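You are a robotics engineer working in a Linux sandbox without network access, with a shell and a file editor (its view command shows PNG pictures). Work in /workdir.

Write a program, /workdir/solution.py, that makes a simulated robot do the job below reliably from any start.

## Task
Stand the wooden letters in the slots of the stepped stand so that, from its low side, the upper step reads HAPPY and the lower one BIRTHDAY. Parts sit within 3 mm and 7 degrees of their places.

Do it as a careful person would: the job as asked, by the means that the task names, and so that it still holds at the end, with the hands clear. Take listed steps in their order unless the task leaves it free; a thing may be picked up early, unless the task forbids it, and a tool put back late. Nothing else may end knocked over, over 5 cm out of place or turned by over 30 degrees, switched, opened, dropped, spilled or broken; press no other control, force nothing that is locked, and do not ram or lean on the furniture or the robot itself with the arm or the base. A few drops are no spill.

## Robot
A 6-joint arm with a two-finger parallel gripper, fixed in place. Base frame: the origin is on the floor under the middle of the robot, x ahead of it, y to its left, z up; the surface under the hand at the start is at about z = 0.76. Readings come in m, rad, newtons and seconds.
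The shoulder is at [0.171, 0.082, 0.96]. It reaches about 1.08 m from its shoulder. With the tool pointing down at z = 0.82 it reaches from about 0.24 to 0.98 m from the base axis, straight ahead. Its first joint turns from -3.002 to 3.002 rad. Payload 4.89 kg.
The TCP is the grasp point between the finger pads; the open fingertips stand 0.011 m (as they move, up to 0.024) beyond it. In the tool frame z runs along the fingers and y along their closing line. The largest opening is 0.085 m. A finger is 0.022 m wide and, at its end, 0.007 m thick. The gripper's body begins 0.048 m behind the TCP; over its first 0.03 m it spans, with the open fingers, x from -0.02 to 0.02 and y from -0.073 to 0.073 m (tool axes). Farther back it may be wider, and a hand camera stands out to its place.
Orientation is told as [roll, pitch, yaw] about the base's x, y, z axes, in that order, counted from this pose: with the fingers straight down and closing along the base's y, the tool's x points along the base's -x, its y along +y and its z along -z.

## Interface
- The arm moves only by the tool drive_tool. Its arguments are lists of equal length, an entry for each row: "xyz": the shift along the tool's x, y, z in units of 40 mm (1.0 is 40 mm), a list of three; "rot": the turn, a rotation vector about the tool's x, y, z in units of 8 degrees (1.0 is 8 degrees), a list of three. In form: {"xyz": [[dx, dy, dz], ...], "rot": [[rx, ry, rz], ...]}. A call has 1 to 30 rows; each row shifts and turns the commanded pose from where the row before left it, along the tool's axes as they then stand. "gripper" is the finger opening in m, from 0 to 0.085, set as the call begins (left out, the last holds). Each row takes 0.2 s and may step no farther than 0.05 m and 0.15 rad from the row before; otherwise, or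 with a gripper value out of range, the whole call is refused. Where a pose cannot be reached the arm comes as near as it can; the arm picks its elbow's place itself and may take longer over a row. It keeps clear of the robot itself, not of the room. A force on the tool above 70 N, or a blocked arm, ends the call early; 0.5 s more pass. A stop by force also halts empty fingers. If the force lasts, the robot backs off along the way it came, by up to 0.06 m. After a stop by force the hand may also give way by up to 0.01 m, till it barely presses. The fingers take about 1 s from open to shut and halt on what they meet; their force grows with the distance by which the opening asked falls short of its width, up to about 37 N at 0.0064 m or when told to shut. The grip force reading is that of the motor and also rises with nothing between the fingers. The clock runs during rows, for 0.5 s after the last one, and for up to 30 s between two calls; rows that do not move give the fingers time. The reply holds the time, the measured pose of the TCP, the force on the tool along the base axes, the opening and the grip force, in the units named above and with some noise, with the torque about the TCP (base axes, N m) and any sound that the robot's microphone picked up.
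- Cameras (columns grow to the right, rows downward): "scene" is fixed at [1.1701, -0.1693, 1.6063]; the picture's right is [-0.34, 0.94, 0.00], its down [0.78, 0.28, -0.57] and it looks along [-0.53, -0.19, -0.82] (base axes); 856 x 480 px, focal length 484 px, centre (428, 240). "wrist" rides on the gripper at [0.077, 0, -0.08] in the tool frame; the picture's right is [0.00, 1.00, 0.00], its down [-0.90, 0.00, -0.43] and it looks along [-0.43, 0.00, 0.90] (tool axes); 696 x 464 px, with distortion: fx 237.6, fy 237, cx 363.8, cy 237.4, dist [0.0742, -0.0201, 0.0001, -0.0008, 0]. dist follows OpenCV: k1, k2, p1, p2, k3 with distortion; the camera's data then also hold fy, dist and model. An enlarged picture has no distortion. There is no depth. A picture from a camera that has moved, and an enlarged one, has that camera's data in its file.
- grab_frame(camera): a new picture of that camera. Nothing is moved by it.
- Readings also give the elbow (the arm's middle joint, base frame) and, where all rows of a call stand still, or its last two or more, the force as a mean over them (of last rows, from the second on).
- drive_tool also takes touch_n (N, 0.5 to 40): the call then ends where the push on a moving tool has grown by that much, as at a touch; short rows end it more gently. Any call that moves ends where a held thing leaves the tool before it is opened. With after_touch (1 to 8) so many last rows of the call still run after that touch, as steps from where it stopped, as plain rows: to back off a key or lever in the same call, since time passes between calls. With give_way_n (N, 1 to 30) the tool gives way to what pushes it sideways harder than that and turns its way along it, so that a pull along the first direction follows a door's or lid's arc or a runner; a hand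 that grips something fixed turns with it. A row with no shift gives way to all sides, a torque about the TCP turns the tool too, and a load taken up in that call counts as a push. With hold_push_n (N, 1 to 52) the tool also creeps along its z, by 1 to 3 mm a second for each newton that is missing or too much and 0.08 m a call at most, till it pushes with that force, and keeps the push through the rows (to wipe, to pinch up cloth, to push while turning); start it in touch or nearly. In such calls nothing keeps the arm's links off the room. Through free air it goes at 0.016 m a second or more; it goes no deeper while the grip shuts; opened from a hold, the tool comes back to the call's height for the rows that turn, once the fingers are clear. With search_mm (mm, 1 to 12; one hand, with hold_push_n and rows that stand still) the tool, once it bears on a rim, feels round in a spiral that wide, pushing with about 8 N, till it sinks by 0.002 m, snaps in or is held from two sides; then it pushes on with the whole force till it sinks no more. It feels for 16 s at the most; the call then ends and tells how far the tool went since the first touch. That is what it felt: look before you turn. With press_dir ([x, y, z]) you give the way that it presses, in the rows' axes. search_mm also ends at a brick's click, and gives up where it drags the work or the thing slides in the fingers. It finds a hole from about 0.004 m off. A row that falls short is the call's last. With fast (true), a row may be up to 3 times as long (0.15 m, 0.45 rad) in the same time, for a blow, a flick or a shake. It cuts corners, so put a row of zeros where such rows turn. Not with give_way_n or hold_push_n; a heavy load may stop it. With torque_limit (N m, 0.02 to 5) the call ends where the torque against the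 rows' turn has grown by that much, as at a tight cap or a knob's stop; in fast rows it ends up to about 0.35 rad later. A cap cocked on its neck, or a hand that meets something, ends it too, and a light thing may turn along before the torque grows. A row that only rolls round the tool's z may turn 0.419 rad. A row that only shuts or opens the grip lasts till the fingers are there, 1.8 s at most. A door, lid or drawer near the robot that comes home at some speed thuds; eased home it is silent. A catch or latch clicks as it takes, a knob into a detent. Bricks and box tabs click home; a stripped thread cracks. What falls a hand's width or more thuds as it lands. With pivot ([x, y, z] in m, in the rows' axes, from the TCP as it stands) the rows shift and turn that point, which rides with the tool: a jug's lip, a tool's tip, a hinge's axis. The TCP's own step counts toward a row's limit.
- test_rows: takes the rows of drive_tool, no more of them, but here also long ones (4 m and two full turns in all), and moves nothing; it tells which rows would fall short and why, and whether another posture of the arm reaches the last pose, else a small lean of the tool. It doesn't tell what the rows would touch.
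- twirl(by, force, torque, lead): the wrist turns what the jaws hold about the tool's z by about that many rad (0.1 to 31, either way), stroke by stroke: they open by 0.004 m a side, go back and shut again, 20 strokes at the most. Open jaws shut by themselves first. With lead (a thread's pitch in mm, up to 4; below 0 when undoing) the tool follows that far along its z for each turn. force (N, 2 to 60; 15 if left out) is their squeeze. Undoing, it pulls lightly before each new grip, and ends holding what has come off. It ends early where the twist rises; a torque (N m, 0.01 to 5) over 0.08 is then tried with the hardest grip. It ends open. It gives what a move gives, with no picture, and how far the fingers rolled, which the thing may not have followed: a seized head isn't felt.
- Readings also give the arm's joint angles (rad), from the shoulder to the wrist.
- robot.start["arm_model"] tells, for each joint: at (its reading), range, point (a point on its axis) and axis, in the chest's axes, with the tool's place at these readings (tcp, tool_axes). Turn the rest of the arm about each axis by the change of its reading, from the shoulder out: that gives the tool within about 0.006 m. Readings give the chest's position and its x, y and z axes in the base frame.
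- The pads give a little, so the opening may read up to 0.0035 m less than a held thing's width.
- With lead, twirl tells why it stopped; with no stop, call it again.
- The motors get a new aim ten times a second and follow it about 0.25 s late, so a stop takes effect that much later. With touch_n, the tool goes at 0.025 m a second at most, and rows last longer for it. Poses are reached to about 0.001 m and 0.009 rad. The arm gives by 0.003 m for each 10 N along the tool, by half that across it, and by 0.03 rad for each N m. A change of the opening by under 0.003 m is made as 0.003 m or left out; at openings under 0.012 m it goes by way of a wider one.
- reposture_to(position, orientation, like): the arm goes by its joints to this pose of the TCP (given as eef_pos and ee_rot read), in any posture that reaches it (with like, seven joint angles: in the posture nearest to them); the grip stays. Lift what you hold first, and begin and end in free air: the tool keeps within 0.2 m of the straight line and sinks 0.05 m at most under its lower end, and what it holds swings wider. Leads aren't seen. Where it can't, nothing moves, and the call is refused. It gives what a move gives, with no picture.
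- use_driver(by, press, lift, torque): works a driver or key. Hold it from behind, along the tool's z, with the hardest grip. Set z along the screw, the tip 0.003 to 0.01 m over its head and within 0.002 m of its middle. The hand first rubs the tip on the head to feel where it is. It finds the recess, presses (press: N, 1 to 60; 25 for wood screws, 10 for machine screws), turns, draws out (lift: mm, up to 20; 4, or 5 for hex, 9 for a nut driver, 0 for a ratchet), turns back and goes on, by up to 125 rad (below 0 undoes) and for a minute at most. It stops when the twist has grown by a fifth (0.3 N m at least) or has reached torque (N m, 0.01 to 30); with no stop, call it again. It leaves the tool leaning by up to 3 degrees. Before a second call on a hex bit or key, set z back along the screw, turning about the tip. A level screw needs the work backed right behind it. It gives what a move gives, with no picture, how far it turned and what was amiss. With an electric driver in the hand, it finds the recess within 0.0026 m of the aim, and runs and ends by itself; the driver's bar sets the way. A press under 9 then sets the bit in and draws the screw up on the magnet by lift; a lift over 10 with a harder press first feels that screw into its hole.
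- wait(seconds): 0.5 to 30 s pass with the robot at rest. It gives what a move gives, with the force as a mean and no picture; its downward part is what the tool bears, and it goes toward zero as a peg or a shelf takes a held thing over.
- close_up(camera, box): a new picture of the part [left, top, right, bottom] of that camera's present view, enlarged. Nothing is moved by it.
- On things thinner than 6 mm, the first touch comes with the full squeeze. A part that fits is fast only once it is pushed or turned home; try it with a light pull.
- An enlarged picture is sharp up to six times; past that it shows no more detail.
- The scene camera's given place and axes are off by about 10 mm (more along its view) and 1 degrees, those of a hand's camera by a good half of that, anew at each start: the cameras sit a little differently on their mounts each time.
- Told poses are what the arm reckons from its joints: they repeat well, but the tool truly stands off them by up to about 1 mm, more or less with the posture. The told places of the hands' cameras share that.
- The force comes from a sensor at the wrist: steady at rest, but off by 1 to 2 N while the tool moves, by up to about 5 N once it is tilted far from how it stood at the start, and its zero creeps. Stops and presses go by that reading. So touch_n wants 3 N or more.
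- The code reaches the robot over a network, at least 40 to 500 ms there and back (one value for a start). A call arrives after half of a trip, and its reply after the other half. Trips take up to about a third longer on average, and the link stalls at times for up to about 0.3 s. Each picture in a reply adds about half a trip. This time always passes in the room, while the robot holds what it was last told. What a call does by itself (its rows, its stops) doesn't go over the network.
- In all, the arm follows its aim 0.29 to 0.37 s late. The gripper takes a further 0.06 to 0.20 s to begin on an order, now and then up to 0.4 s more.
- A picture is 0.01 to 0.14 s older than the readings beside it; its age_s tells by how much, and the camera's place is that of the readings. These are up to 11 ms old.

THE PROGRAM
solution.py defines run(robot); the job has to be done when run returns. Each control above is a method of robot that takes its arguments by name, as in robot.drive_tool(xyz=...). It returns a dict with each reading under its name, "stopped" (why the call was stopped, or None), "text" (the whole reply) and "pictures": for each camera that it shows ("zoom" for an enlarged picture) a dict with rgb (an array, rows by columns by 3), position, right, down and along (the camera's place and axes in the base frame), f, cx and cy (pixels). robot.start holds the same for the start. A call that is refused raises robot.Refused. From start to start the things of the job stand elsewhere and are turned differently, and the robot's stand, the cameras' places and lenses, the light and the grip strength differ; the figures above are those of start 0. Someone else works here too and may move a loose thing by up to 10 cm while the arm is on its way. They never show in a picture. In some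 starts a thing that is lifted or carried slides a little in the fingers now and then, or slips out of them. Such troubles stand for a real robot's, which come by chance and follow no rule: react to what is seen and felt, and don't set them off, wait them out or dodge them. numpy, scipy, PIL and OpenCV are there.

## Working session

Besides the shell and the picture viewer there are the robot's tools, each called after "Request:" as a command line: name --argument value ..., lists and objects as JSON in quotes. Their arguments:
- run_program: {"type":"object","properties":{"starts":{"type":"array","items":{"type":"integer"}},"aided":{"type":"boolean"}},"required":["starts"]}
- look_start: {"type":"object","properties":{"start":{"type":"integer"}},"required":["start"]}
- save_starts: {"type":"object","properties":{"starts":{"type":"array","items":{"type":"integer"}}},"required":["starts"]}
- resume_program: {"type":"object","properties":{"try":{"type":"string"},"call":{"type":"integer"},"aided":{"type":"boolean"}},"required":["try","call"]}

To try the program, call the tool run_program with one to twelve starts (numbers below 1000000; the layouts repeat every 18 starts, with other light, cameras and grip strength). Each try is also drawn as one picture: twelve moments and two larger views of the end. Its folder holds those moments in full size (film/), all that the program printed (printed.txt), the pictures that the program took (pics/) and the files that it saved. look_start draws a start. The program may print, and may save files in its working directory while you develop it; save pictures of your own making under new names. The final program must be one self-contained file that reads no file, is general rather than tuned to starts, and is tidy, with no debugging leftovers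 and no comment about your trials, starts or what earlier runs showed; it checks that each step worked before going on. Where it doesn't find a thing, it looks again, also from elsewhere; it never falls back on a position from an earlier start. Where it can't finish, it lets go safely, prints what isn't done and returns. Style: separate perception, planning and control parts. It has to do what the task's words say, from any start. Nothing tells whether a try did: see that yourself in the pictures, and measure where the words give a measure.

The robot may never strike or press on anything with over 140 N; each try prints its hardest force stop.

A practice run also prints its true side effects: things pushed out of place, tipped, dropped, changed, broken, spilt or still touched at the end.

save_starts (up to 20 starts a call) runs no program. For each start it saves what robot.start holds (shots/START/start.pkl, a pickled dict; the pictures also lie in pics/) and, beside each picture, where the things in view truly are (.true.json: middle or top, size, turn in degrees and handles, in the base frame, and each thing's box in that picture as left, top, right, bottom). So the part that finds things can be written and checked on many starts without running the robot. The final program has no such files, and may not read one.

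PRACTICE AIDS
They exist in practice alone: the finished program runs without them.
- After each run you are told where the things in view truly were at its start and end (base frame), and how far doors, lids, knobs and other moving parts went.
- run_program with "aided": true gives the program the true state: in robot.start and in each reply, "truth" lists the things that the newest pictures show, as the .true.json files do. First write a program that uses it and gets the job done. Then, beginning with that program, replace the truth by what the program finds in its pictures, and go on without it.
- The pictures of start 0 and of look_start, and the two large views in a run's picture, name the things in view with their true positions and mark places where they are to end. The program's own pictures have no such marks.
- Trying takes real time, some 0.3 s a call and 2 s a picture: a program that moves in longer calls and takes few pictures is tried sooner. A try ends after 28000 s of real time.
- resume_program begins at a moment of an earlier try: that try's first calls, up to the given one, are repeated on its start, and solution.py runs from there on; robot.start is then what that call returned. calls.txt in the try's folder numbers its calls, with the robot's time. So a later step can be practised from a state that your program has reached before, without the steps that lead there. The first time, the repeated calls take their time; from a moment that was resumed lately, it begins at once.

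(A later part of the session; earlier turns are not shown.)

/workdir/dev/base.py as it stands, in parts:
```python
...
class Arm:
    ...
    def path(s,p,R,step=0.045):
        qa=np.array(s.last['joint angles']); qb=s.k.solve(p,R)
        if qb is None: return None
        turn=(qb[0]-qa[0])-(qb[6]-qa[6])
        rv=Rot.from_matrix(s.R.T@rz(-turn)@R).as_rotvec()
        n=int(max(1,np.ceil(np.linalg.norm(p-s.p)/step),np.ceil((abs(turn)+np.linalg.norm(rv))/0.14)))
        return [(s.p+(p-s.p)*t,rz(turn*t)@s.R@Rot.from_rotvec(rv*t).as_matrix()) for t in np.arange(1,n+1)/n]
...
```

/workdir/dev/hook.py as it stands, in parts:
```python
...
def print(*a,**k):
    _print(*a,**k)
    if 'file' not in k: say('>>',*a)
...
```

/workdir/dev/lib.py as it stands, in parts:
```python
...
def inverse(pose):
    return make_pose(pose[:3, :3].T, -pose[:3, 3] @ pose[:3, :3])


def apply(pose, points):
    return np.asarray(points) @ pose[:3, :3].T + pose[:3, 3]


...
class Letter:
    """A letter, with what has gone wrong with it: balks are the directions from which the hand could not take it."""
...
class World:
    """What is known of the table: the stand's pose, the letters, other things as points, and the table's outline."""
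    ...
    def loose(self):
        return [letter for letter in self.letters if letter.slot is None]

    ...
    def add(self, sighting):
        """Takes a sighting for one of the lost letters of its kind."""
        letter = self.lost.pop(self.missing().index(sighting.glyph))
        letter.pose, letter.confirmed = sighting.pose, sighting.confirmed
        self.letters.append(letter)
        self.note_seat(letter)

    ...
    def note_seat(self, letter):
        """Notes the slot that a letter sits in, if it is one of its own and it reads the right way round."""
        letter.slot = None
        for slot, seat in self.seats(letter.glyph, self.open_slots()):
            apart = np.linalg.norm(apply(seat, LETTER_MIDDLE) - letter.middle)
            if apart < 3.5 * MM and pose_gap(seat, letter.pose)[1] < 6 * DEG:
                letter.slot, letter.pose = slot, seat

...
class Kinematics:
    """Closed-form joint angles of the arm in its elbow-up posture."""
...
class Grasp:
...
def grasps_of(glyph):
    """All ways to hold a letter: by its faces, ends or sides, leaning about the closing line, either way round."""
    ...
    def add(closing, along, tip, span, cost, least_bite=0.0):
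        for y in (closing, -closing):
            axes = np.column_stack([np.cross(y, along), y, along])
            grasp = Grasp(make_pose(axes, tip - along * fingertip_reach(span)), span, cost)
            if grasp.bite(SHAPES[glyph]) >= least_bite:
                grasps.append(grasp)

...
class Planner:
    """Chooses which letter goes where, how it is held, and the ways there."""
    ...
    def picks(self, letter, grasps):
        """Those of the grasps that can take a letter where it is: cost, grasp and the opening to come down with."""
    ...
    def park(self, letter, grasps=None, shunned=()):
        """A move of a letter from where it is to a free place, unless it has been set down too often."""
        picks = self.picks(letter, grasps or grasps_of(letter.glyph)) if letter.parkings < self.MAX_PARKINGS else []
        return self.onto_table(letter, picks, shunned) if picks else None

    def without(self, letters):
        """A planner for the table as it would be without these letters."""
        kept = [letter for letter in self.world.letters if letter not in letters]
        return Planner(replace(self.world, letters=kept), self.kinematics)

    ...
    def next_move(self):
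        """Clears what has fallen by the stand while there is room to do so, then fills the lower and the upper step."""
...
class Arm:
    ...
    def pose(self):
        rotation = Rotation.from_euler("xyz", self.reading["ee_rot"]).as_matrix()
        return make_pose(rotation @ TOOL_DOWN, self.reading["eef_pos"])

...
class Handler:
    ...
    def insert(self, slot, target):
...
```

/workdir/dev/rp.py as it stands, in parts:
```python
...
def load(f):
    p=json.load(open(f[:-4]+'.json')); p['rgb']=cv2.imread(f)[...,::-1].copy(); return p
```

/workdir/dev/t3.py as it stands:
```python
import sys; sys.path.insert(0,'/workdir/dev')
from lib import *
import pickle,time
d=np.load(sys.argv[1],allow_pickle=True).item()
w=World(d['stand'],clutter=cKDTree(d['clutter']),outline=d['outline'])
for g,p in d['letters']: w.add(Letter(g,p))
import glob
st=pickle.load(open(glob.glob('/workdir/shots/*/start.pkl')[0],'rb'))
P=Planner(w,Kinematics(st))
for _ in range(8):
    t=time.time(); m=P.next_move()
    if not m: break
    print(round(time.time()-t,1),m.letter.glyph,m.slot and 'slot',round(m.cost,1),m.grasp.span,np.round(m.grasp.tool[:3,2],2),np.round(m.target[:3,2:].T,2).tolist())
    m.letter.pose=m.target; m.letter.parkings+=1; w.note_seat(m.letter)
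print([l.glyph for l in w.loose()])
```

Request:
run_program --starts '[126,127,128,129,130,131]'

```text
start 126: the program ran to its end; ended at 627 s after 293 calls; force stops 0; side effects: none; picture: runs/026_start126/film.png
truly, at the start (base frame, m): stepped letter stand middle [0.717, -0.423, 0.796], turned -134.0 degrees; red wooden letter middle [0.379, -0.603, 0.791], turned 168.0 degrees; yellow wooden letter middle [0.74, -0.227, 0.791], turned -51.0 degrees; blue wooden letter middle [0.464, -0.574, 0.791], turned 44.0 degrees; blue wooden letter middle [0.513, -0.407, 0.791], turned -26.0 degrees; green wooden letter middle [0.977, -0.204, 0.791], turned 40.0 degrees; orange wooden letter middle [0.504, -0.524, 0.791], turned -147.0 degrees; teal wooden letter middle [0.826, -0.208, 0.791], turned -152.0 degrees; pink wooden letter middle [0.686, -0.247, 0.791], turned 23.0 degrees; purple wooden letter middle [0.575, -0.44, 0.791], turned -74.0 degrees; red wooden letter middle [0.841, -0.134, 0.791], turned -114.0 degrees; white wooden letter middle [0.459, -0.639, 0.791], turned -93.0 degrees; yellow wooden letter middle [0.683, -0.334, 0.791], turned -70.0 degrees; green wooden letter middle [0.618, -0.288, 0.791], turned 128.0 degrees
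truly, at the end (base frame, m): stepped letter stand middle [0.717, -0.424, 0.796], turned -134.0 degrees; red wooden letter middle [0.797, -0.379, 0.851], turned -134.0 degrees; yellow wooden letter middle [0.766, -0.411, 0.851], turned -134.0 degrees; blue wooden letter middle [0.736, -0.441, 0.851], turned -134.0 degrees; blue wooden letter middle [0.705, -0.473, 0.851], turned -134.0 degrees; green wooden letter middle [0.675, -0.505, 0.851], turned 46.0 degrees; orange wooden letter middle [0.807, -0.296, 0.808], turned -134.0 degrees; teal wooden letter middle [0.776, -0.328, 0.808], turned -134.0 degrees; pink wooden letter middle [0.746, -0.359, 0.808], turned -134.0 degrees; purple wooden letter middle [0.716, -0.391, 0.808], turned -134.0 degrees; red wooden letter middle [0.684, -0.422, 0.808], turned -134.0 degrees; white wooden letter middle [0.654, -0.454, 0.808], turned -134.0 degrees; yellow wooden letter middle [0.623, -0.486, 0.808], turned -134.0 degrees; green wooden letter middle [0.593, -0.517, 0.808], turned 46.0 degrees; side plate middle [0.919, -0.509, 0.789], turned -70.0 degrees; side plate middle [0.92, -0.509, 0.782], turned -43.0 degrees
The stand reads HAPPY BIRTHDAY.

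start 127: the program ran to its end; ended at 637 s after 284 calls; force stops 0; side effects: none; picture: runs/026_start127/film.png
truly, at the start (base frame, m): stepped letter stand middle [0.439, -0.521, 0.796], turned -135.0 degrees; red wooden letter middle [0.228, -0.664, 0.791], turned 132.0 degrees; yellow wooden letter middle [0.619, -0.321, 0.791], turned 81.0 degrees; blue wooden letter middle [0.123, -0.738, 0.791], turned -40.0 degrees; blue wooden letter middle [0.162, -0.561, 0.791], turned -50.0 degrees; green wooden letter middle [0.814, -0.174, 0.791], turned 111.0 degrees; orange wooden letter middle [0.184, -0.72, 0.791], turned -149.0 degrees; teal wooden letter middle [0.396, -0.322, 0.791], turned 66.0 degrees; pink wooden letter middle [0.46, -0.332, 0.791], turned -161.0 degrees; purple wooden letter middle [0.397, -0.429, 0.791], turned 5.0 degrees; red wooden letter middle [0.632, -0.205, 0.791], turned 77.0 degrees; white wooden letter middle [0.042, -0.718, 0.791], turned 110.0 degrees; yellow wooden letter middle [0.859, -0.249, 0.791], turned 37.0 degrees; green wooden letter middle [0.317, -0.441, 0.791], turned -100.0 degrees; glass cake dome middle [0.453, -0.848, 0.862], turned -45.0 degrees
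truly, at the end (base frame, m): stepped letter stand middle [0.439, -0.521, 0.796], turned -135.0 degrees; red wooden letter middle [0.52, -0.477, 0.851], turned -135.0 degrees; yellow wooden letter middle [0.344, -0.581, 0.808], turned 45.0 degrees; blue wooden letter middle [0.457, -0.539, 0.851], turned -135.0 degrees; blue wooden letter middle [0.425, -0.57, 0.851], turned -135.0 degrees; green wooden letter middle [0.312, -0.612, 0.808], turned 45.0 degrees; orange wooden letter middle [0.531, -0.395, 0.808], turned -135.0 degrees; teal wooden letter middle [0.5, -0.426, 0.808], turned 45.0 degrees; pink wooden letter middle [0.469, -0.457, 0.808], turned -135.0 degrees; purple wooden letter middle [0.438, -0.488, 0.808], turned 44.0 degrees; red wooden letter middle [0.406, -0.519, 0.808], turned 45.0 degrees; white wooden letter middle [0.375, -0.55, 0.808], turned -135.0 degrees; yellow wooden letter middle [0.488, -0.508, 0.851], turned 45.0 degrees; green wooden letter middle [0.394, -0.601, 0.851], turned -135.0 degrees; side plate middle [0.672, -0.615, 0.789], turned -70.0 degrees; side plate middle [0.672, -0.615, 0.782], turned -43.0 degrees
The stand reads HAPPY BIRTHDAY.

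start 128: the program ran to its end; ended at 650 s after 305 calls; force stops 0; side effects: none; picture: runs/026_start128/film.png
truly, at the start (base frame, m): stepped letter stand middle [0.778, -0.351, 0.796], turned -136.0 degrees; red wooden letter middle [0.645, -0.352, 0.791], turned 118.0 degrees; yellow wooden letter middle [1.057, 0.003, 0.791], turned 40.0 degrees; blue wooden letter middle [0.322, -0.554, 0.791], turned 119.0 degrees; blue wooden letter middle [0.387, -0.629, 0.791], turned 67.0 degrees; green wooden letter middle [0.823, -0.133, 0.791], turned -79.0 degrees; orange wooden letter middle [0.458, -0.506, 0.791], turned -53.0 degrees; teal wooden letter middle [0.734, -0.26, 0.791], turned -100.0 degrees; pink wooden letter middle [0.766, -0.215, 0.791], turned 111.0 degrees; purple wooden letter middle [0.518, -0.473, 0.791], turned -114.0 degrees; red wooden letter middle [0.818, -0.063, 0.791], turned 32.0 degrees; white wooden letter middle [0.428, -0.582, 0.791], turned 69.0 degrees; yellow wooden letter middle [0.652, -0.195, 0.791], turned 129.0 degrees; green wooden letter middle [1.002, -0.251, 0.791], turned 97.0 degrees
truly, at the end (base frame, m): stepped letter stand middle [0.778, -0.351, 0.796], turned -136.0 degrees; red wooden letter middle [0.86, -0.31, 0.851], turned 44.0 degrees; yellow wooden letter middle [0.828, -0.34, 0.851], turned 44.0 degrees; blue wooden letter middle [0.765, -0.401, 0.851], turned -137.0 degrees; blue wooden letter middle [0.796, -0.371, 0.851], turned -136.0 degrees; green wooden letter middle [0.65, -0.441, 0.808], turned -136.0 degrees; orange wooden letter middle [0.872, -0.228, 0.808], turned -136.0 degrees; teal wooden letter middle [0.841, -0.258, 0.808], turned -136.0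 degrees; pink wooden letter middle [0.809, -0.289, 0.808], turned -136.0 degrees; purple wooden letter middle [0.778, -0.319, 0.808], turned -136.0 degrees; red wooden letter middle [0.745, -0.349, 0.808], turned 44.0 degrees; white wooden letter middle [0.714, -0.38, 0.808], turned -136.0 degrees; yellow wooden letter middle [0.682, -0.411, 0.808], turned 44.0 degrees; green wooden letter middle [0.732, -0.432, 0.851], turned 43.0 degrees; side plate middle [0.955, -0.473, 0.789], turned -70.0 degrees; side plate middle [0.955, -0.473, 0.782], turned -43.0 degrees
The stand reads HAPPY BIRTHDAY.

start 129: the program ran to its end; ended at 706 s after 296 calls; force stops 0; side effects: none; picture: runs/026_start129/film.png
truly, at the start (base frame, m): stepped letter stand middle [0.728, -0.318, 0.796], turned -133.0 degrees; red wooden letter middle [0.585, -0.336, 0.791], turned -171.0 degrees; yellow wooden letter middle [0.969, 0.038, 0.791], turned 54.0 degrees; blue wooden letter middle [0.458, -0.489, 0.791], turned 75.0 degrees; blue wooden letter middle [0.634, -0.259, 0.791], turned -92.0 degrees; green wooden letter middle [1.117, -0.062, 0.791], turned -171.0 degrees; orange wooden letter middle [0.495, -0.575, 0.791], turned -56.0 degrees; teal wooden letter middle [0.73, -0.152, 0.791], turned 43.0 degrees; pink wooden letter middle [0.505, -0.281, 0.791], turned 35.0 degrees; purple wooden letter middle [0.544, -0.372, 0.791], turned 85.0 degrees; red wooden letter middle [0.893, 0.027, 0.791], turned 9.0 degrees; white wooden letter middle [0.278, -0.531, 0.791], turned -64.0 degrees; yellow wooden letter middle [1.033, -0.181, 0.791], turned -43.0 degrees; green wooden letter middle [0.623, -0.167, 0.791], turned -125.0 degrees
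truly, at the end (base frame, m): stepped letter stand middle [0.728, -0.318, 0.796], turned -133.0 degrees; red wooden letter middle [0.807, -0.272, 0.851], turned -133.0 degrees; yellow wooden letter middle [0.635, -0.381, 0.808], turned 46.0 degrees; blue wooden letter middle [0.747, -0.335, 0.851], turned -133.0 degrees; blue wooden letter middle [0.717, -0.368, 0.851], turned -134.0 degrees; green wooden letter middle [0.687, -0.4, 0.851], turned -133.0 degrees; orange wooden letter middle [0.815, -0.189, 0.808], turned -133.0 degrees; teal wooden letter middle [0.786, -0.221, 0.808], turned 47.0 degrees; pink wooden letter middle [0.756, -0.254, 0.808], turned -133.0 degrees; purple wooden letter middle [0.726, -0.285, 0.808], turned 47.0 degrees; red wooden letter middle [0.696, -0.317, 0.808], turned 47.0 degrees; white wooden letter middle [0.665, -0.349, 0.808], turned -133.0 degrees; yellow wooden letter middle [0.777, -0.303, 0.851], turned -133.0 degrees; green wooden letter middle [0.605, -0.413, 0.808], turned -133.0 degrees; side plate middle [0.954, -0.403, 0.789], turned -70.0 degrees; side plate middle [0.955, -0.403, 0.782], turned -43.0 degrees
The stand reads HAPPY BIRTHDAY.

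start 130: the program ran to its end; ended at 750 s after 329 calls; force stops 0; side effects: none; picture: runs/026_start130/film.png
truly, at the start (base frame, m): stepped letter stand middle [0.708, -0.34, 0.796], turned -135.0 degrees; red wooden letter middle [0.628, -0.248, 0.791], turned 97.0 degrees; yellow wooden letter middle [0.96, -0.116, 0.791], turned 138.0 degrees; blue wooden letter middle [0.319, -0.512, 0.791], turned 69.0 degrees; blue wooden letter middle [0.364, -0.591, 0.791], turned -108.0 degrees; green wooden letter middle [0.893, -0.077, 0.791], turned 148.0 degrees; orange wooden letter middle [0.514, -0.409, 0.791], turned 22.0 degrees; teal wooden letter middle [0.647, -0.195, 0.791], turned 74.0 degrees; pink wooden letter middle [0.59, -0.33, 0.791], turned 119.0 degrees; purple wooden letter middle [0.478, -0.449, 0.791], turned -45.0 degrees; red wooden letter middle [0.863, -0.135, 0.791], turned 31.0 degrees; white wooden letter middle [0.543, -0.305, 0.791], turned -148.0 degrees; yellow wooden letter middle [0.777, -0.151, 0.791], turned -17.0 degrees; green wooden letter middle [0.719, -0.219, 0.791], turned -116.0 degrees
truly, at the end (base frame, m): stepped letter stand middle [0.708, -0.34, 0.796], turned -135.0 degrees; red wooden letter middle [0.789, -0.296, 0.851], turned 45.0 degrees; yellow wooden letter middle [0.614, -0.401, 0.808], turned 45.0 degrees; blue wooden letter middle [0.727, -0.359, 0.851], turned -135.0 degrees; blue wooden letter middle [0.695, -0.39, 0.851], turned -135.0 degrees; green wooden letter middle [0.582, -0.431, 0.808], turned 45.0 degrees; orange wooden letter middle [0.8, -0.214, 0.808], turned -135.0 degrees; teal wooden letter middle [0.769, -0.245, 0.808], turned 45.0 degrees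; pink wooden letter middle [0.738, -0.276, 0.808], turned -135.0 degrees; purple wooden letter middle [0.706, -0.308, 0.808], turned 45.0 degrees; red wooden letter middle [0.675, -0.339, 0.808], turned 45.0 degrees; white wooden letter middle [0.644, -0.369, 0.808], turned -135.0 degrees; yellow wooden letter middle [0.757, -0.327, 0.851], turned 45.0 degrees; green wooden letter middle [0.664, -0.42, 0.851], turned -135.0 degrees; side plate middle [0.919, -0.438, 0.789], turned -70.0 degrees; side plate middle [0.92, -0.438, 0.782], turned -43.0 degrees
Setback: the arm stopped in row 10: the held thing left the tool.
Setback: the I has slipped out of the fingers.
The stand reads HAPPY BIRTHDAY.

start 131: the program ran to its end; ended at 762 s after 354 calls; force stops 0; side effects: none; picture: runs/026_start131/film.png
truly, at the start (base frame, m): stepped letter stand middle [0.708, -0.411, 0.796], turned -135.0 degrees; red wooden letter middle [0.563, -0.388, 0.791], turned -147.0 degrees; yellow wooden letter middle [0.823, -0.036, 0.791], turned 58.0 degrees; blue wooden letter middle [0.546, -0.576, 0.791], turned 128.0 degrees; blue wooden letter middle [0.46, -0.642, 0.791], turned 23.0 degrees; green wooden letter middle [0.7, -0.197, 0.791], turned -157.0 degrees; orange wooden letter middle [0.495, -0.379, 0.791], turned -175.0 degrees; teal wooden letter middle [0.796, -0.105, 0.791], turned -118.0 degrees; pink wooden letter middle [0.455, -0.725, 0.791], turned -80.0 degrees; purple wooden letter middle [0.622, -0.361, 0.791], turned 84.0 degrees; red wooden letter middle [0.948, -0.142, 0.791], turned -13.0 degrees; white wooden letter middle [0.417, -0.57, 0.791], turned -51.0 degrees; yellow wooden letter middle [0.898, -0.068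, 0.791], turned -149.0 degrees; green wooden letter middle [0.804, -0.172, 0.791], turned -171.0 degrees; blue washing bowl middle [0.29, -0.827, 0.801], turned -45.0 degrees
truly, at the end (base frame, m): stepped letter stand middle [0.708, -0.411, 0.796], turned -135.0 degrees; red wooden letter middle [0.676, -0.409, 0.808], turned -135.0 degrees; yellow wooden letter middle [0.758, -0.398, 0.851], turned 45.0 degrees; blue wooden letter middle [0.726, -0.43, 0.851], turned -135.0 degrees; blue wooden letter middle [0.695, -0.46, 0.851], turned -135.0 degrees; green wooden letter middle [0.582, -0.502, 0.808], turned -135.0 degrees; orange wooden letter middle [0.8, -0.285, 0.808], turned -135.0 degrees; teal wooden letter middle [0.769, -0.316, 0.808], turned -135.0 degrees; pink wooden letter middle [0.737, -0.347, 0.808], turned -135.0 degrees; purple wooden letter middle [0.707, -0.378, 0.808], turned 45.0 degrees; red wooden letter middle [0.788, -0.367, 0.851], turned 45.0 degrees; white wooden letter middle [0.645, -0.441, 0.808], turned -135.0 degrees; yellow wooden letter middle [0.612, -0.472, 0.808], turned -135.0 degrees; green wooden letter middle [0.664, -0.492, 0.851], turned -135.0 degrees; side plate middle [0.919, -0.509, 0.789], turned -70.0 degrees; side plate middle [0.92, -0.509, 0.782], turned -43.0 degrees
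Setback: the arm stopped in row 5: the held thing left the tool.
Setback: the B has slipped out of the fingers.
Setback: the I has slipped out of the fingers.
Setback: the I has slipped out of the fingers.
Setback: the arm stopped in row 5: the held thing left the tool.
Setback: the D has slipped out of the fingers.
The stand reads HAPPY BIRTHDAY.
```

View /workdir/runs/026_start131/film.png

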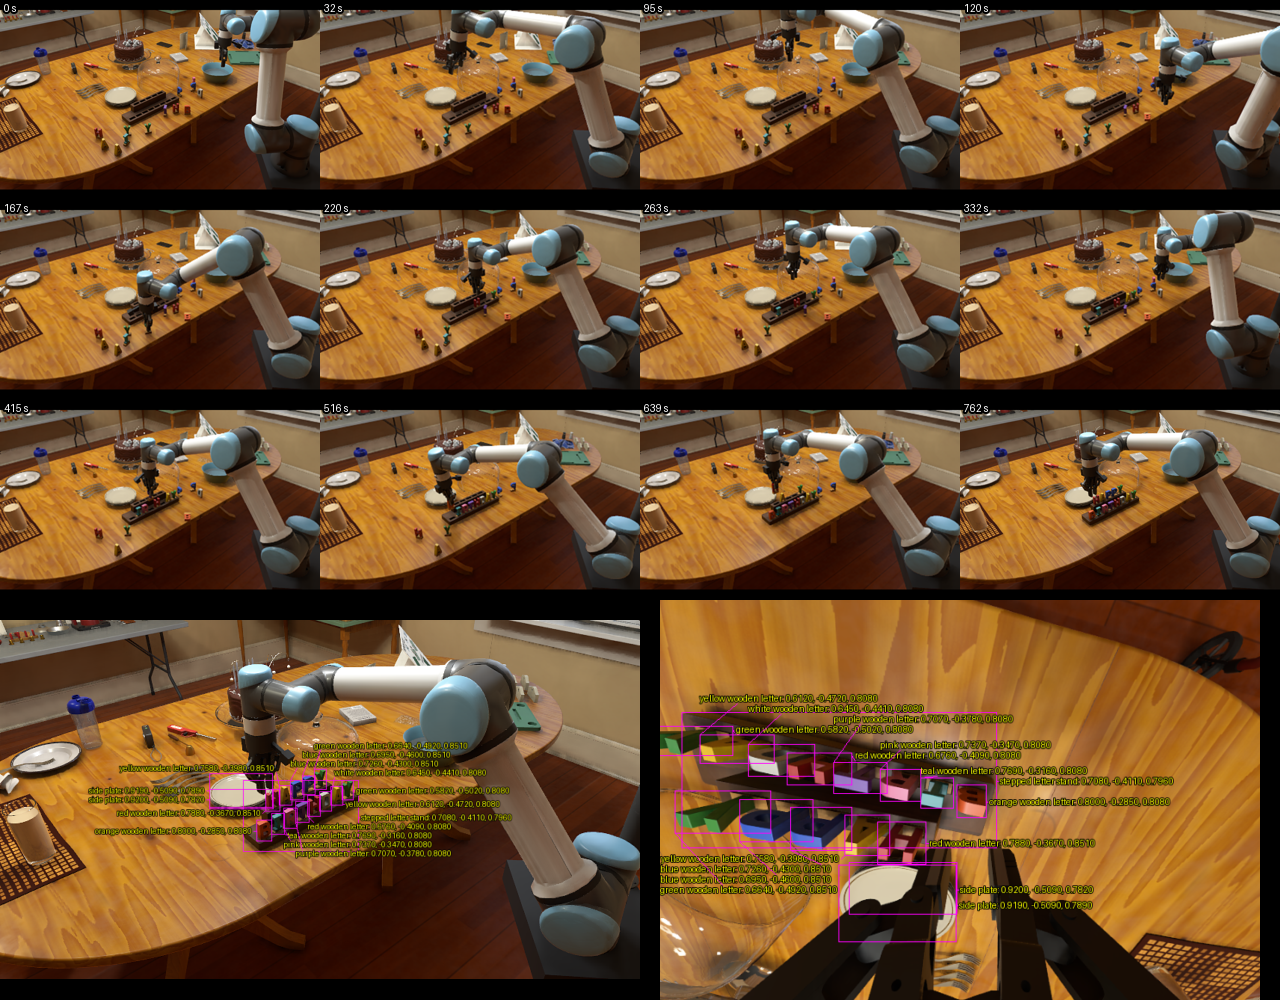

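```bash
cd /workdir; cat runs/026_start131/printed.txt | tail -20; grep -n "left the tool\|stopped" runs/026_start131/calls.txt | cut -c1-220 | head -30; cd dev; OMP_NUM_THREADS=1 timeout 500 python3 -u t3.py ../runs/025_start115/world2196.npy
```

```text
Setback: the arm stopped in row 5: the held thing left the tool.
Setback: the B has slipped out of the fingers.
Setback: the I has slipped out of the fingers.
Setback: the I has slipped out of the fingers.
Setback: the arm stopped in row 5: the held thing left the tool.
Setback: the D has slipped out of the fingers.
The stand reads HAPPY BIRTHDAY.
61.2 P None 1.0 0.015 [ 0.17  0.   -0.98] [[0.0, 0.0, 1.0], [0.56, -0.13, 0.76]]
2.1 P slot 1.0 0.015 [ 0.17  0.   -0.98] [[0.0, 0.0, 1.0], [0.66, -0.26, 0.82]]
63.9 P None 1.0 0.015 [ 0.17  0.   -0.98] [[0.0, 0.0, 1.0], [0.56, -0.13, 0.76]]
1.1 P slot 1.0 0.015 [ 0.17  0.   -0.98] [[0.0, 0.0, 1.0], [0.66, -0.26, 0.82]]
49.6 P None 1.0 0.015 [ 0.17  0.   -0.98] [[0.0, 0.0, 1.0], [0.56, -0.13, 0.76]]
1.0 P slot 1.0 0.015 [ 0.17  0.   -0.98] [[0.0, 0.0, 1.0], [0.66, -0.26, 0.82]]
['P']
```

```bash
cd /workdir; grep -n "MOVE\|>>\|DROP\|drop" runs/025_start115/log.txt | cut -c1-170 | tail -70
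```

```text
3:64 MOVE B slot 15 tilt 0 cost 0.8 [ 0.513 -0.21   0.791] real 129
14:133 MOVE Y slot 15 tilt 0 cost 0.9 [0.679 0.006 0.791] real 197
22:177 MOVE H slot 15 tilt 0 cost 1.1 [0.903 0.224 0.791] real 239
25:210 DROP H 12 24 [-226. -116.   75.]
26:210 >> Setback: dropped for practice.
27:211 >> Setback: the H has slipped out of the fingers.
33:237 MOVE T slot 15 tilt 0 cost 1.1 [ 0.284 -0.4    0.791] real 292
44:293 MOVE A slot 15 tilt 0 cost 1.2 [0.911 0.037 0.791] real 341
47:323 DROP A 13 23 [-99. -35.  93.]
48:323 >> Setback: dropped for practice.
49:324 >> Setback: the A has slipped out of the fingers.
55:348 MOVE A lay 15 tilt 42 cost 12.3 [ 0.774 -0.126  0.802] real 406
61:408 MOVE A slot 15 tilt 10 cost 1.3 [ 0.655 -0.099  0.791] real 453
69:452 MOVE R slot 15 tilt 0 cost 1.3 [ 0.403 -0.209  0.791] real 490
82:502 MOVE D slot 15 tilt 0 cost 1.3 [ 0.578 -0.101  0.791] real 543
85:530 DROP D 13 23 [ 39. -83.  93.]
86:530 >> Setback: dropped for practice.
87:532 >> Setback: the D has slipped out of the fingers.
93:558 MOVE I slot 15 tilt 0 cost 1.4 [ 0.737 -0.011  0.791] real 604
96:604 DROP I 6 21 [-166. -113.   94.]
97:604 >> Setback: dropped for practice.
98:606 >> Setback: the I has slipped out of the fingers.
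129:865 MOVE H slot 15 tilt 20 cost 3.0 [ 0.518 -0.419  0.791] real 924
140:932 MOVE D park 35 tilt 30 cost 3.3 [ 0.555 -0.14   0.768] real 982
146:965 MOVE D slot 15 tilt 0 cost 1.3 [ 0.56  -0.125  0.791] real 1009
157:1006 MOVE P slot 15 tilt 0 cost 0.7 [ 0.389 -0.39   0.791] real 1047
164:1036 MOVE P slot 15 tilt 0 cost 0.7 [ 0.389 -0.39   0.791] real 1075
167:1068 DROP P 18 20 [ 44.  26. 125.]
168:1068 >> Setback: dropped for practice.
169:1070 >> Setback: the P has slipped out of the fingers.
182:1104 MOVE P slot 15 tilt 0 cost 0.8 [ 0.471 -0.47   0.791] real 1152
189:1156 MOVE P slot 15 tilt 0 cost 0.8 [ 0.471 -0.47   0.791] real 1191
200:1205 MOVE Y slot 15 tilt 20 cost 1.4 [1.009 0.003 0.791] real 1243
203:1230 DROP Y 13 25 [-179.   33.  143.]
204:1230 >> Setback: dropped for practice.
205:1232 >> Setback: the Y has slipped out of the fingers.
224:1303 MOVE H slot 15 tilt 0 cost 0.5 [0.799 0.046 0.791] real 1333
232:1338 MOVE P park 15 tilt 0 cost 0.5 [ 0.662 -0.26   0.851] real 1429
238:1403 MOVE P slot 15 tilt 0 cost 0.5 [ 0.56  -0.126  0.791] real 1477
246:1437 MOVE P park 15 tilt 0 cost 0.5 [ 0.663 -0.26   0.851] real 1559
252:1496 MOVE P slot 15 tilt 0 cost 0.5 [ 0.56  -0.125  0.791] real 1601
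263:1533 MOVE P park 15 tilt 0 cost 0.5 [ 0.663 -0.26   0.851] real 1693
269:1592 MOVE P slot 15 tilt 0 cost 0.5 [ 0.561 -0.125  0.791] real 1734
277:1623 MOVE P park 15 tilt 0 cost 0.5 [ 0.663 -0.26   0.851] real 1824
283:1682 MOVE P slot 15 tilt 0 cost 0.5 [ 0.561 -0.124  0.791] real 1866
291:1712 MOVE P park 15 tilt 0 cost 0.5 [ 0.663 -0.26   0.851] real 1952
297:1772 MOVE P slot 15 tilt 0 cost 0.5 [ 0.56  -0.125  0.791] real 2001
305:1802 MOVE P park 15 tilt 0 cost 0.5 [ 0.663 -0.26   0.851] real 2071
311:1862 MOVE P slot 15 tilt 0 cost 0.5 [ 0.559 -0.125  0.791] real 2117
319:1892 MOVE Y park 35 tilt 30 cost 3.4 [ 1.022 -0.066  0.768] real 2185
325:1957 MOVE Y slot 15 tilt 10 cost 1.1 [0.811 0.05  0.791] real 2228
336:1998 MOVE A park 15 tilt 42 cost 5.2 [ 0.911 -0.052  0.773] real 2319
342:2067 MOVE A slot 15 tilt 10 cost 1.0 [ 0.91  -0.026  0.791] real 2368
350:2109 NO MOVE [('P', [30, 114, 7], 90, 90)] real 2456
363:2196 NO MOVE [('P', [30, 114, 7], 90, 90)] real 2576
364:2228 >> Not done: the I on the lower step.
365:2228 >> Not done: the P on the upper step.
```

```bash
cd /workdir; grep -n "MOVE\|>>\|DROP\|drop" runs/025_start124/log.txt | cut -c1-170 | tail -40; ls runs/025_start124 runs/025_start119; sed -n 120,328p src/10_head.py
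```

```text
59:430 DROP Y 10 24 [ 90.  76. 109.]
60:430 >> Setback: dropped for practice.
61:431 >> Setback: the Y has slipped out of the fingers.
69:489 MOVE Y slot 15 tilt 20 cost 3.2 [ 0.776 -0.245  0.791] real 506
72:516 DROP Y 6 28 [-14.  78. 109.]
73:516 >> Setback: dropped for practice.
74:517 >> Setback: the Y has slipped out of the fingers.
80:541 MOVE H slot 15 tilt 40 cost 4.2 [0.839 0.009 0.791] real 561
91:598 MOVE T lay 62 tilt 25 cost 5.6 [ 0.638 -0.347  0.779] real 619
97:640 MOVE Y park 15 tilt 30 cost 3.2 [ 0.775 -0.108  0.778] real 654
103:678 MOVE Y slot 15 tilt 20 cost 2.5 [ 0.909 -0.026  0.791] real 693
111:715 MOVE I park 15 tilt 36 cost 3.7 [ 0.509 -0.451  0.776] real 732
117:749 MOVE I slot 15 tilt 0 cost 1.2 [ 0.508 -0.452  0.791] real 769
125:786 MOVE T park 15 tilt 30 cost 3.2 [ 0.761 -0.2    0.777] real 810
131:824 MOVE T slot 15 tilt 0 cost 1.3 [ 0.757 -0.205  0.791] real 845
139:857 MOVE H slot 15 tilt 0 cost 0.6 [ 0.622 -0.463  0.791] real 891
142:894 MOVE H slot 15 tilt 0 cost 0.6 [ 0.622 -0.463  0.791] real 940
145:938 DROP H 14 17 [-88.  26. 125.]
146:938 >> Setback: dropped for practice.
147:940 >> Setback: the H has slipped out of the fingers.
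177:1148 MOVE H slot 15 tilt 30 cost 3.4 [ 0.805 -0.293  0.85 ] real 1246
180:1202 MOVE H slot 15 tilt 30 cost 3.4 [ 0.804 -0.293  0.85 ] real 1284
191:1241 MOVE D slot 15 tilt 0 cost 2.0 [ 0.688 -0.282  0.791] real 1323
194:1263 DROP D 11 16 [22. 12. 93.]
195:1263 >> Setback: dropped for practice.
196:1265 >> Setback: the D has slipped out of the fingers.
227:1544 MOVE A slot 15 tilt 12 cost 3.2 [ 0.946 -0.221  0.81 ] real 1687
238:1615 MOVE A park 35 tilt 30 cost 5.0 [ 1.055 -0.056  0.791] real 1740
244:1647 MOVE A slot 15 tilt 10 cost 1.2 [ 0.91  -0.025  0.791] real 1765
255:1686 MOVE P slot 15 tilt 0 cost 0.7 [ 0.418 -0.512  0.791] real 1800
266:1728 MOVE P slot 15 tilt 0 cost 1.4 [ 0.649 -0.33   0.791] real 1843
274:1761 MOVE Y park 35 tilt 30 cost 3.6 [ 0.833 -0.123  0.768] real 1876
277:1779 >> Setback: the arm stopped in row 8: the held thing left the tool.
278:1780 >> Setback: the Y has slipped out of the fingers.
291:1809 MOVE Y lay 35 tilt 15 cost 5.3 [ 0.868 -0.136  0.768] real 1937
297:1868 MOVE Y park 35 tilt 30 cost 3.3 [ 0.809 -0.125  0.768] real 1980
303:1904 MOVE Y slot 15 tilt 10 cost 0.9 [ 0.81  -0.127  0.791] real 2010
311:1938 NO MOVE [] real 2047
317:1960 NO MOVE [('D', [119, -90, 7], 90, 90)] real 2083
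318:1981 >> Not done: the D on the lower step.
runs/025_start119:
calls.txt
film
film.png
log.txt
pics
printed.txt
solution.py

runs/025_start124:
calls.txt
film
film.png
log.txt
pics
printed.txt
solution.py
world1960.npy
    """The least gap between two stacks of boxes, by separating axes; below zero where they overlap."""
    (centre_a, axes_a, half_a), (centre_b, axes_b, half_b) = first, second
    reach = np.linalg.norm(half_a, axis=1)[:, None] + np.linalg.norm(half_b, axis=1)
    a, b = np.nonzero(np.linalg.norm(centre_a[:, None] - centre_b, axis=2) < reach + 0.04)
    if not len(a):
        return 0.04
    crossed = np.cross(axes_a[a, :, None], axes_b[b, None]).reshape(-1, 9, 3)
    axes = np.concatenate([axes_a[a], axes_b[b], unit(crossed + 1e-9)], 1)
    gaps = abs(axes @ (centre_b[b] - centre_a[a])[..., None])
    for own_axes, half in ((axes_a[a], half_a[a]), (axes_b[b], half_b[b])):
        gaps -= abs(axes @ own_axes.transpose(0, 2, 1)) @ half[..., None]
    return gaps.max(1).min()


def along_line(a, b, spacing):
    """Points spread over a straight edge, clear of its ends, and the edge's direction at each."""
    a, b = np.array(a, float), np.array(b, float)
    count = max(1, round(np.linalg.norm(b - a) / spacing))
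    share = (np.arange(count)[:, None] + 0.5) / count
    return a + share * (b - a), np.tile(unit(b - a), (count, 1))


def arc(x, z, radius, first, last):
    angles = np.linspace(first, last, round(abs(last - first) / 15) + 1) * DEG
    return list(zip(x + radius * np.cos(angles), z + radius * np.sin(angles)))


def mirrored(right_half):
    return right_half + [(-x, z) for x, z in reversed(right_half)]


# A letter's frame: origin under the middle of its foot, z up, x to the right as it is read from -y.
# Outlines are in mm; the first loop runs counter-clockwise, holes run clockwise.
WIDTH, THICKNESS, FOOT, HEIGHT = 35 * MM, 15 * MM, 13.8 * MM, 61.6 * MM
LETTER_BOX = Box.between((-17.5, -7.5, 0), (17.5, 7.5, 61.6))
LETTER_MIDDLE = UP * HEIGHT / 2
BOWL_HOLE = [(-7.6, 53.1), *arc(0.7, 46.3, 6.8, 90, -90), (-7.6, 39.5)]
OUTLINES = {
    "H": [mirrored([(7.6, 33.8), (7.6, 13.8), (17.5, 13.8), (17.5, 61.6), (7.6, 61.6), (7.6, 42.2)])],
    "A": [mirrored([(5.4, 22.7), (7.4, 13.8), (17.5, 13.8), (5.6, 61.6)]), [(-3.3, 32), (0, 46.6), (3.3, 32)]],
    "P": [[(-17.5, 13.8), (-7.6, 13.8), (-7.6, 31), *arc(2.2, 46.3, 15.3, -90, 90), (-17.5, 61.6)], BOWL_HOLE],
    "Y": [[(0, 43.7), (-6.6, 61.6), (-17.3, 61.6), (-4.9, 33.5), (-4.9, 13.8),
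           (4.9, 13.8), (4.9, 33.5), (17.3, 61.6), (6.6, 61.6)]],
    "B": [[(-17.5, 13.8), *arc(3.3, 28, 14.2, -90, 45), (12, 39.8), *arc(2.4, 48.5, 13.1, -30, 90), (-17.5, 61.6)],
          [(-7.6, 53.3), *arc(0.8, 48.4, 4.9, 90, -90), (-7.6, 43.5)],
          [(-7.6, 33.8), *arc(1.9, 28.2, 5.6, 90, -90), (-7.6, 22.6)]],
    "I": [mirrored([(12.4, 13.8), (12.4, 21.4), (4.9, 21.4), (4.9, 54.1), (12.4, 54.1), (12.4, 61.6)])],
    "R": [[(-17.5, 13.8), (-7.6, 13.8), (-7.6, 31), (-1.6, 31), (6.4, 13.8), (17.5, 13.8), (8.5, 32.4),
           *arc(2.2, 46.3, 15.3, -45, 90), (-17.5, 61.6)], BOWL_HOLE],
    "T": [mirrored([(4.9, 13.8), (4.9, 52.9), (17.5, 52.9), (17.5, 61.6)])],
    "D": [[(-17.5, 13.8), *arc(1, 30.3, 16.5, -90, 0), *arc(1, 45.1, 16.5, 0, 90), (-17.5, 61.6)],
          [(-7.6, 53.1), *arc(0.5, 46.1, 7, 90, 0), *arc(0.5, 29.2, 7, 0, -90), (-7.6, 22.2)]],
}
FOOT_OUTLINE = [(-17.5, 0.6), (17.5, 0.6), (17.5, 13.8), (-17.5, 13.8)]
SYMMETRIC = "HAYIT"
HALF_TURN = make_pose(turn(UP * np.pi))


class LetterShape:
    """A glyph on its foot, as a prism: its edges, its painted surface, its body in 2 mm cubes, and what an eye sees."""
    CELL = 0.25 * MM
    CORNER = np.array([-20, -2]) * MM
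    middle = LETTER_MIDDLE

    def __init__(self, glyph):
        self.glyph = glyph
        self.loops = [np.array(loop) * MM for loop in OUTLINES[glyph]]
        foot = np.array(FOOT_OUTLINE) * MM
        section = self._raster(self.loops) | self._raster([foot])
        self.core = cv2.erode(section, np.ones((5, 5), np.uint8)) > 0
        pieces = [piece for loop in self.loops + [foot] for piece in self._edges_of(loop, loop is foot)]
        self.points, self.tangents, self.before, self.after, self.sharp = map(np.concatenate, zip(*pieces))
        self.paint = self._paint_points()
        face = (np.argwhere(section[11::8, 4::8])[:, ::-1] * 8 + (4.5, 11.5)) * self.CELL + self.CORNER
        self.body = np.vstack([np.insert(face, 1, y, 1) for y in np.arange(-7, 8, 2) * MM])
        self.rests = self._rests()

    def _raster(self, loops):
        image = np.zeros((266, 160), np.uint8)
        cv2.fillPoly(image, [np.int32(((loop - self.CORNER) / self.CELL - 0.5) * 16) for loop in loops], 1, shift=4)
        return image

    @staticmethod
    def _edges_of(loop, is_foot):
        """Yields points and directions of edges, the normals of the sides that meet there, and if they crease."""
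        def piece(a, b, before, after, sharp):
            points, tangents = along_line(a, b, 2.5 * MM)
            return (points, tangents, *(np.tile(n, (len(points), 1)) for n in (before, after)),
                    np.full(len(points), sharp))

        def outward(a, b):
            return unit(np.array([b[1] - a[1], 0, a[0] - b[0]]))

        half = THICKNESS / 2
        for previous, here, following in zip(np.roll(loop, 1, 0), loop, np.roll(loop, -1, 0)):
            before, after = outward(previous, here), outward(here, following)
            on_foot = not is_foot and abs(here[1] - FOOT) < 0.1 * MM
            if not (on_foot and abs(following[1] - FOOT) < 0.1 * MM):
                for y in (-half, half):
                    yield piece((here[0], y, here[1]), (following[0], y, following[1]), after, after, True)
            if not (on_foot and abs(here[0]) > WIDTH / 2 - 0.1 * MM):
                yield piece((here[0], -half, here[1]), (here[0], half, here[1]), before, after, before @ after < 0.85)

    def _paint_points(self):
        inside = cv2.erode(self._raster(self.loops), np.ones((11, 11), np.uint8))[6::16, 2::16]
        face = (np.argwhere(inside)[:, ::-1] * 16 + (2, 6)) * self.CELL + self.CORNER
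        points = [np.insert(face, 1, y, 1) for y in (-THICKNESS / 2, THICKNESS / 2)]
        rim = self.points[(self.points[:, 1] == THICKNESS / 2) & (self.points[:, 2] > FOOT + 2 * MM)][::2]
        return np.vstack(points + [rim * (1, share, 1) for share in (-0.6, 0, 0.6)])

    def _rests(self):
        """The sides that the letter can lie or stand on: outward normal, and distance from the origin."""
        corners = np.vstack([self.loops[0], [(-WIDTH / 2, 0), (WIDTH / 2, 0)], np.array(FOOT_OUTLINE) * MM])
        hull = corners[ConvexHull(corners).vertices]
        sides = [(unit(np.array([b[1] - a[1], 0, a[0] - b[0]])), a) for a, b in zip(hull, np.roll(hull, -1, 0))
                 if np.linalg.norm(b - a) > 14 * MM]
        return [(normal, normal[::2] @ a) for normal, a in sides] + [
            (np.array([0, side, 0]), THICKNESS / 2) for side in (-1.0, 1.0)]

    def sees(self, points, eye):
        ray = unit(eye - points)
        exit_y = np.sign(ray[:, 1]) * THICKNESS / 2
        length = np.clip((exit_y - points[:, 1]) / (ray[:, 1] + 1e-12), 0, 70 * MM)
        steps = length[:, None, None] * np.linspace(0.15, 1, 18)[:, None] ** 2
        cells = np.int32((points[:, None, ::2] + steps * ray[:, None, ::2] - self.CORNER) / self.CELL)
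        return (length < 0.01 * MM) | ~self.core[cells[..., 1].clip(0, 265), cells[..., 0].clip(0, 159)].any(1)

    def edges(self, eye):
        ray = eye - self.points
        grazed = (ray * self.before).sum(1) * (ray * self.after).sum(1) < 0
        chosen = np.flatnonzero(self.sharp | grazed)
        chosen = chosen[self.sees(self.points[chosen], eye)]
        return self.points[chosen], self.tangents[chosen]


SHAPES = {glyph: LetterShape(glyph) for glyph in OUTLINES}


# The stand's frame: origin on the table under its middle, x to the right as it is read, low side at -y.
SLOT_PITCH, SLOT_DEPTH, SLOT_RIM = 44 * MM, 12 * MM, np.array([19, 9, 0]) * MM
STAND_BOXES = [Box.between((-186, -44, 0), (186, 44, 29)), Box.between((-120, 8, 0), (120, 44, 72))]


@dataclass(eq=False)
class Slot:
    glyph: str
    upper: bool
    mouth: np.ndarray

    def seat(self, stand):
        """The pose of a letter that stands in this slot."""
        return stand @ make_pose(position=self.mouth - UP * SLOT_DEPTH)


SLOTS = [Slot(glyph, upper, np.array([(i - (len(word) - 1) / 2) * SLOT_PITCH, y * MM, z * MM]))
         for word, upper, y, z in (("BIRTHDAY", False, -24, 29), ("HAPPY", True, 26, 72))
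         for i, glyph in enumerate(word)]


class StandShape:
    """The edges of the two step tops and of the slot rims that run along the given axes."""
    middle = UP * 36 * MM

    def __init__(self, axes):
        bevel = np.array([0.3, 0.3, 0]) * MM
        tops = [(box.pose[:3, 3] + UP * box.half[2], box.half - bevel, 5 * MM) for box in STAND_BOXES]
        pieces = []
        for centre, half, inset in tops + [(slot.mouth, SLOT_RIM, 2 * MM) for slot in SLOTS]:
            for axis, side in product(axes, (-1, 1)):
                reach, middle = np.zeros(3), centre.copy()
                reach[axis] = half[axis] - inset
                middle[1 - axis] += side * half[1 - axis]
                pieces.append(along_line(middle - reach, middle + reach, (3.5 if axis else 6) * MM))
        self.points, self.tangents = map(np.concatenate, zip(*pieces))
        self.step = STAND_BOXES[1].grown(np.array([1, 1, -1]) * MM)

    def edges(self, eye):
        seen = ~self.step.hides(self.points, eye)
        return self.points[seen], self.tangents[seen]


STAND, STAND_CROSSWISE = StandShape((0, 1)), StandShape((1,))

# The hand in the tool frame.
TOOL_DOWN = np.diag([-1.0, 1.0, -1.0])
MAX_OPENING = 0.085
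PAD_HALF_WIDTH = 11 * MM
HAND_BODY = [Box.between((-20, -30, -62), (20, 30, -47)), Box.between((-31, -42, -100), (31, 42, -62)),
             Box.between((-40, -25, -190), (40, 25, -85)), Box.between((-25, -40, -190), (25, 40, -85)),
             Box.between((-61, -19, -122), (-35, 19, -79)), Box.between((-44, -44, -300), (44, 44, -190))]
CAMERA_BODY = [Box.between((60, -16, -118), (101, 16, -73)), Box.between((35, -8, -126), (65, 8, -100))]


def fingertip_reach(opening):
    """How far the fingertips stand beyond the TCP; they swing on a link as they open."""
    link, knuckle = 57 * MM, 5 * MM
    return np.sqrt(link ** 2 - (opening / 2 - knuckle) ** 2) - 32.5 * MM


def finger_boxes(opening):
    tip, face = fingertip_reach(opening) / MM, opening / 2 / MM
    widest = 60 + 0.32 * face
    parts = [((-11, face, tip - 9), (11, face + 8, tip)), ((-11, face, tip - 38), (11, face + 13, tip - 9)),
             ((-20, face, tip - 50), (20, face + 18, tip - 35)),
             ((-15, face, tip - 58), (15, face + 31, tip - 40)),
             ((-20, min(face, 14), tip - 76), (20, (face + 31 + widest) / 2 + 3, tip - 54)),
             ((-20, 25, tip - 104), (20, widest, tip - 72))]
    return [Box.between(np.multiply(low, (1, side, 1)), np.multiply(high, (1, side, 1)))
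            for low, high in parts for side in (-1, 1)]
```

```bash
cd /workdir/dev; cat > t31.py <<'EOF'
import sys; sys.path.insert(0,'/workdir/dev')
from lib import *
import pickle,time,glob
d=np.load(sys.argv[1],allow_pickle=True).item()
w=World(d['stand'],clutter=cKDTree(d['clutter']),outline=d['outline'])
for g,p in d['letters']: w.add(Letter(g,p))
st=pickle.load(open(glob.glob('/workdir/shots/*/start.pkl')[0],'rb'))
P=Planner(w,Kinematics(st))
L=w.loose()[0]
print(L.glyph, np.round(inverse(w.stand)@L.pose,3))
def nm(o): return o.glyph+('u' if o.slot and o.slot.upper else 'l' if o.slot else '?')+str(int(apply(inverse(w.stand),o.middle)[0]*1000))
gr=P.without(w.letters).picks(L,grasps_of(L.glyph))
for c,g,o in gr: print(round(c,1),g.span,o,np.round((inverse(w.stand)@L.pose@g.tool)[:3,2:].T,3).tolist())
grasps=[g for _,g,_ in gr]
near_=[o for o in w.letters if o is not L and np.linalg.norm(o.middle-L.middle)<0.18]
print([(nm(o),len(P.picks(o,grasps_of(o.glyph)))) for o in near_])
for o in near_:
    t=time.time(); Q=P.without([x for x in near_ if x is not o])
    print('keep',nm(o),len(Q.picks(L,grasps)),bool(Q.park(L,grasps)),round(time.time()-t,1))
m=P.next_move(); print(nm(m.letter)); m.letter.pose=m.target; m.letter.parkings+=1; w.note_seat(m.letter)
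print('picks now',len(P.picks(L,grasps)), P.park(L))
near_=[o for o in w.letters if o is not L and np.linalg.norm(o.middle-L.middle)<0.18]
print([(nm(o),len(P.picks(o,grasps_of(o.glyph))), bool(P.park(o,shunned=[L.middle]))) for o in near_])
EOF
OMP_NUM_THREADS=1 timeout 550 python3 -u t31.py ../runs/025_start115/world2196.npy
```

```text
P [[ 0.999  0.    -0.045  0.032]
 [-0.045  0.001 -0.999  0.145]
 [-0.     1.     0.001  0.008]
 [ 0.     0.     0.     1.   ]]
3.1 0.035 0.051000000000000004 [[0.012, 0.258, -0.966], [0.03, 0.104, 0.028]]
3.2 0.035 0.051000000000000004 [[0.012, 0.258, -0.966], [0.03, 0.104, 0.028]]
3.3 0.035 0.051000000000000004 [[-0.0, -0.001, -1.0], [0.03, 0.099, 0.026]]
4.1 0.035 0.043000000000000003 [[0.012, 0.258, -0.966], [0.03, 0.104, 0.028]]
4.2 0.035 0.043000000000000003 [[0.012, 0.258, -0.966], [0.03, 0.104, 0.028]]
4.3 0.035 0.043000000000000003 [[-0.0, -0.001, -1.0], [0.03, 0.099, 0.026]]
[('Al109', 8), ('Tl-22', 4), ('Pu43', 43), ('Rl-66', 0), ('Hl21', 4), ('Hu-88', 58), ('Au-44', 33), ('Dl65', 0), ('Yu87', 62)]
keep Al109 12 True 6.9
keep Tl-22 12 True 5.9
keep Pu43 0 False 0.1
keep Rl-66 12 True 4.7
keep Hl21 12 True 6.3
keep Hu-88 12 True 6.4
keep Au-44 12 True 4.6
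keep Dl65 12 True 4.2
keep Yu87 12 True 5.6
Pu43
picks now 12 Move(letter=Letter(glyph='P', pose=array([[-8.01689804e-01,  3.27567322e-04, -5.97740204e-01,
         7.47654171e-01],
       [-5.97740290e-01, -5.50343547e-04,  8.01689617e-01,
        -3.44757863e-01],
       [-6.63551430e-05,  9.99999795e-01,  6.37004996e-04,
         7.67825170e-01],
       [ 0.00000000e+00,  0.00000000e+00,  0.00000000e+00,
         1.00000000e+00]]), slot=None, confirmed=True, setbacks=0, parkings=0, poor_sights=0, balks=[]), grasp=Grasp(tool=array([[ 0.        ,  1.        , -0.        ,  0.        ],
       [ 0.25881905,  0.        , -0.96592583,  0.02017197],
       [-0.96592583,  0.        , -0.25881905,  0.04135677],
       [ 0.        ,  0.        ,  0.        ,  1.        ]]), span=np.float64(0.035), cost=np.float64(2.023598775598299)), opening=np.float64(0.051000000000000004), target=array([[-1.00000000e+00, -2.71926215e-32,  1.22464680e-16,
         4.60000000e-01],
       [ 1.22464680e-16, -2.22044605e-16,  1.00000000e+00,
        -4.30900000e-01],
       [ 0.00000000e+00,  1.00000000e+00,  2.22044605e-16,
         7.67500000e-01],
       [ 0.00000000e+00,  0.00000000e+00,  0.00000000e+00,
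         1.00000000e+00]]), slot=None, cost=np.float64(4.235703418618706))
[('Al109', 8, True), ('Tl-22', 8, True), ('Rl-66', 0, False), ('Hl21', 32, True), ('Hu-88', 58, True), ('Au-44', 33, True), ('Dl65', 8, True), ('Yu87', 83, True)]
```

```bash
cd /workdir/dev; OMP_NUM_THREADS=1 timeout 550 python3 -u t31.py ../runs/025_start124/world1960.npy 2>&1 | cut -c1-200 | head -40; tail -12 ../runs/025_start124/log.txt | cut -c1-220; grep -n "NO MOVE" -B8 hook.py | head -40
```

```text
D [[-0.16   0.    -0.987  0.15 ]
 [-0.987 -0.     0.16  -0.095]
 [-0.     1.     0.     0.008]
 [ 0.     0.     0.     1.   ]]
[('Al109', 0), ('Hl22', 0), ('Pu44', 24), ('Tl-22', 0), ('Yl154', 2), ('Yu88', 20)]
keep Al109 0 False 0.2
keep Hl22 0 False 0.2
keep Pu44 0 False 0.2
keep Tl-22 0 False 0.2
keep Yl154 0 False 0.3
keep Yu88 0 False 0.2
Traceback (most recent call last):
  File "/workdir/dev/t31.py", line 20, in <module>
    m=P.next_move(); print(nm(m.letter)); m.letter.pose=m.target; m.letter.parkings+=1; w.note_seat(m.letter)
                              ^^^^^^^^
AttributeError: 'NoneType' object has no attribute 'letter'
1924   stand 0.81 0.1 0.8 0.0 | -0.0 -0.0 -0.0
1935   lower 0.1 0.0 -0.0 0.1 | 0.0 0.1 -0.1
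1938   stand 0.82 0.3 0.1 0.0 | -0.0 -0.0 -0.1
1938   along 14 Y 0.85 0.0 0.1 0.1 | 0.0 -0.0 0.0
1938 NO MOVE [] real 2047
1960   stand 0.72 -0.4 0.1 0.1 | 0.0 0.0 0.0
1960    seated []
1960    standi []
1960    fallen [(0.75, 'D', [119, -90, 7], 90, 90)]
1960 LOOKED 8 A80 H73 P91 P90 A85 I82 T81 R58 H93 Y90 missing [] [('D', [119, -90, 7], 90, 90)]
1960 NO MOVE [('D', [119, -90, 7], 90, 90)] real 2083
1981 >> Not done: the D on the lower step.
32-        return out
33-    return g
34-for _n in ('seated_sightings','standing_sightings','fallen_sightings'): G[_n]=_logged(G[_n])
35-def _found(r,w,views,area,f):
36-    say('LOOKED',len(views),' '.join(RE),'missing',w.missing(),[tell(l) for l in w.loose() if not l.upright]); RE.clear()
37-wrap(G,'find_missing',_found)
38-def _move(m,p):
39-    if m: say('MOVE',m.letter.glyph,'slot' if m.slot else 'park' if m.target[2,2]>0.9 else 'lay',round(m.grasp.span*1000),'tilt',round(np.arccos(min(1,-(m.letter.pose@m.grasp.tool)[2,2]))/DEG),'cost',round(m.cost,1),np.round(m.letter.middle,3),'real',round(time.time()-T0))
40:    else: say('NO MOVE',[tell(l) for l in p.world.loose()],'real',round(time.time()-T0))
```

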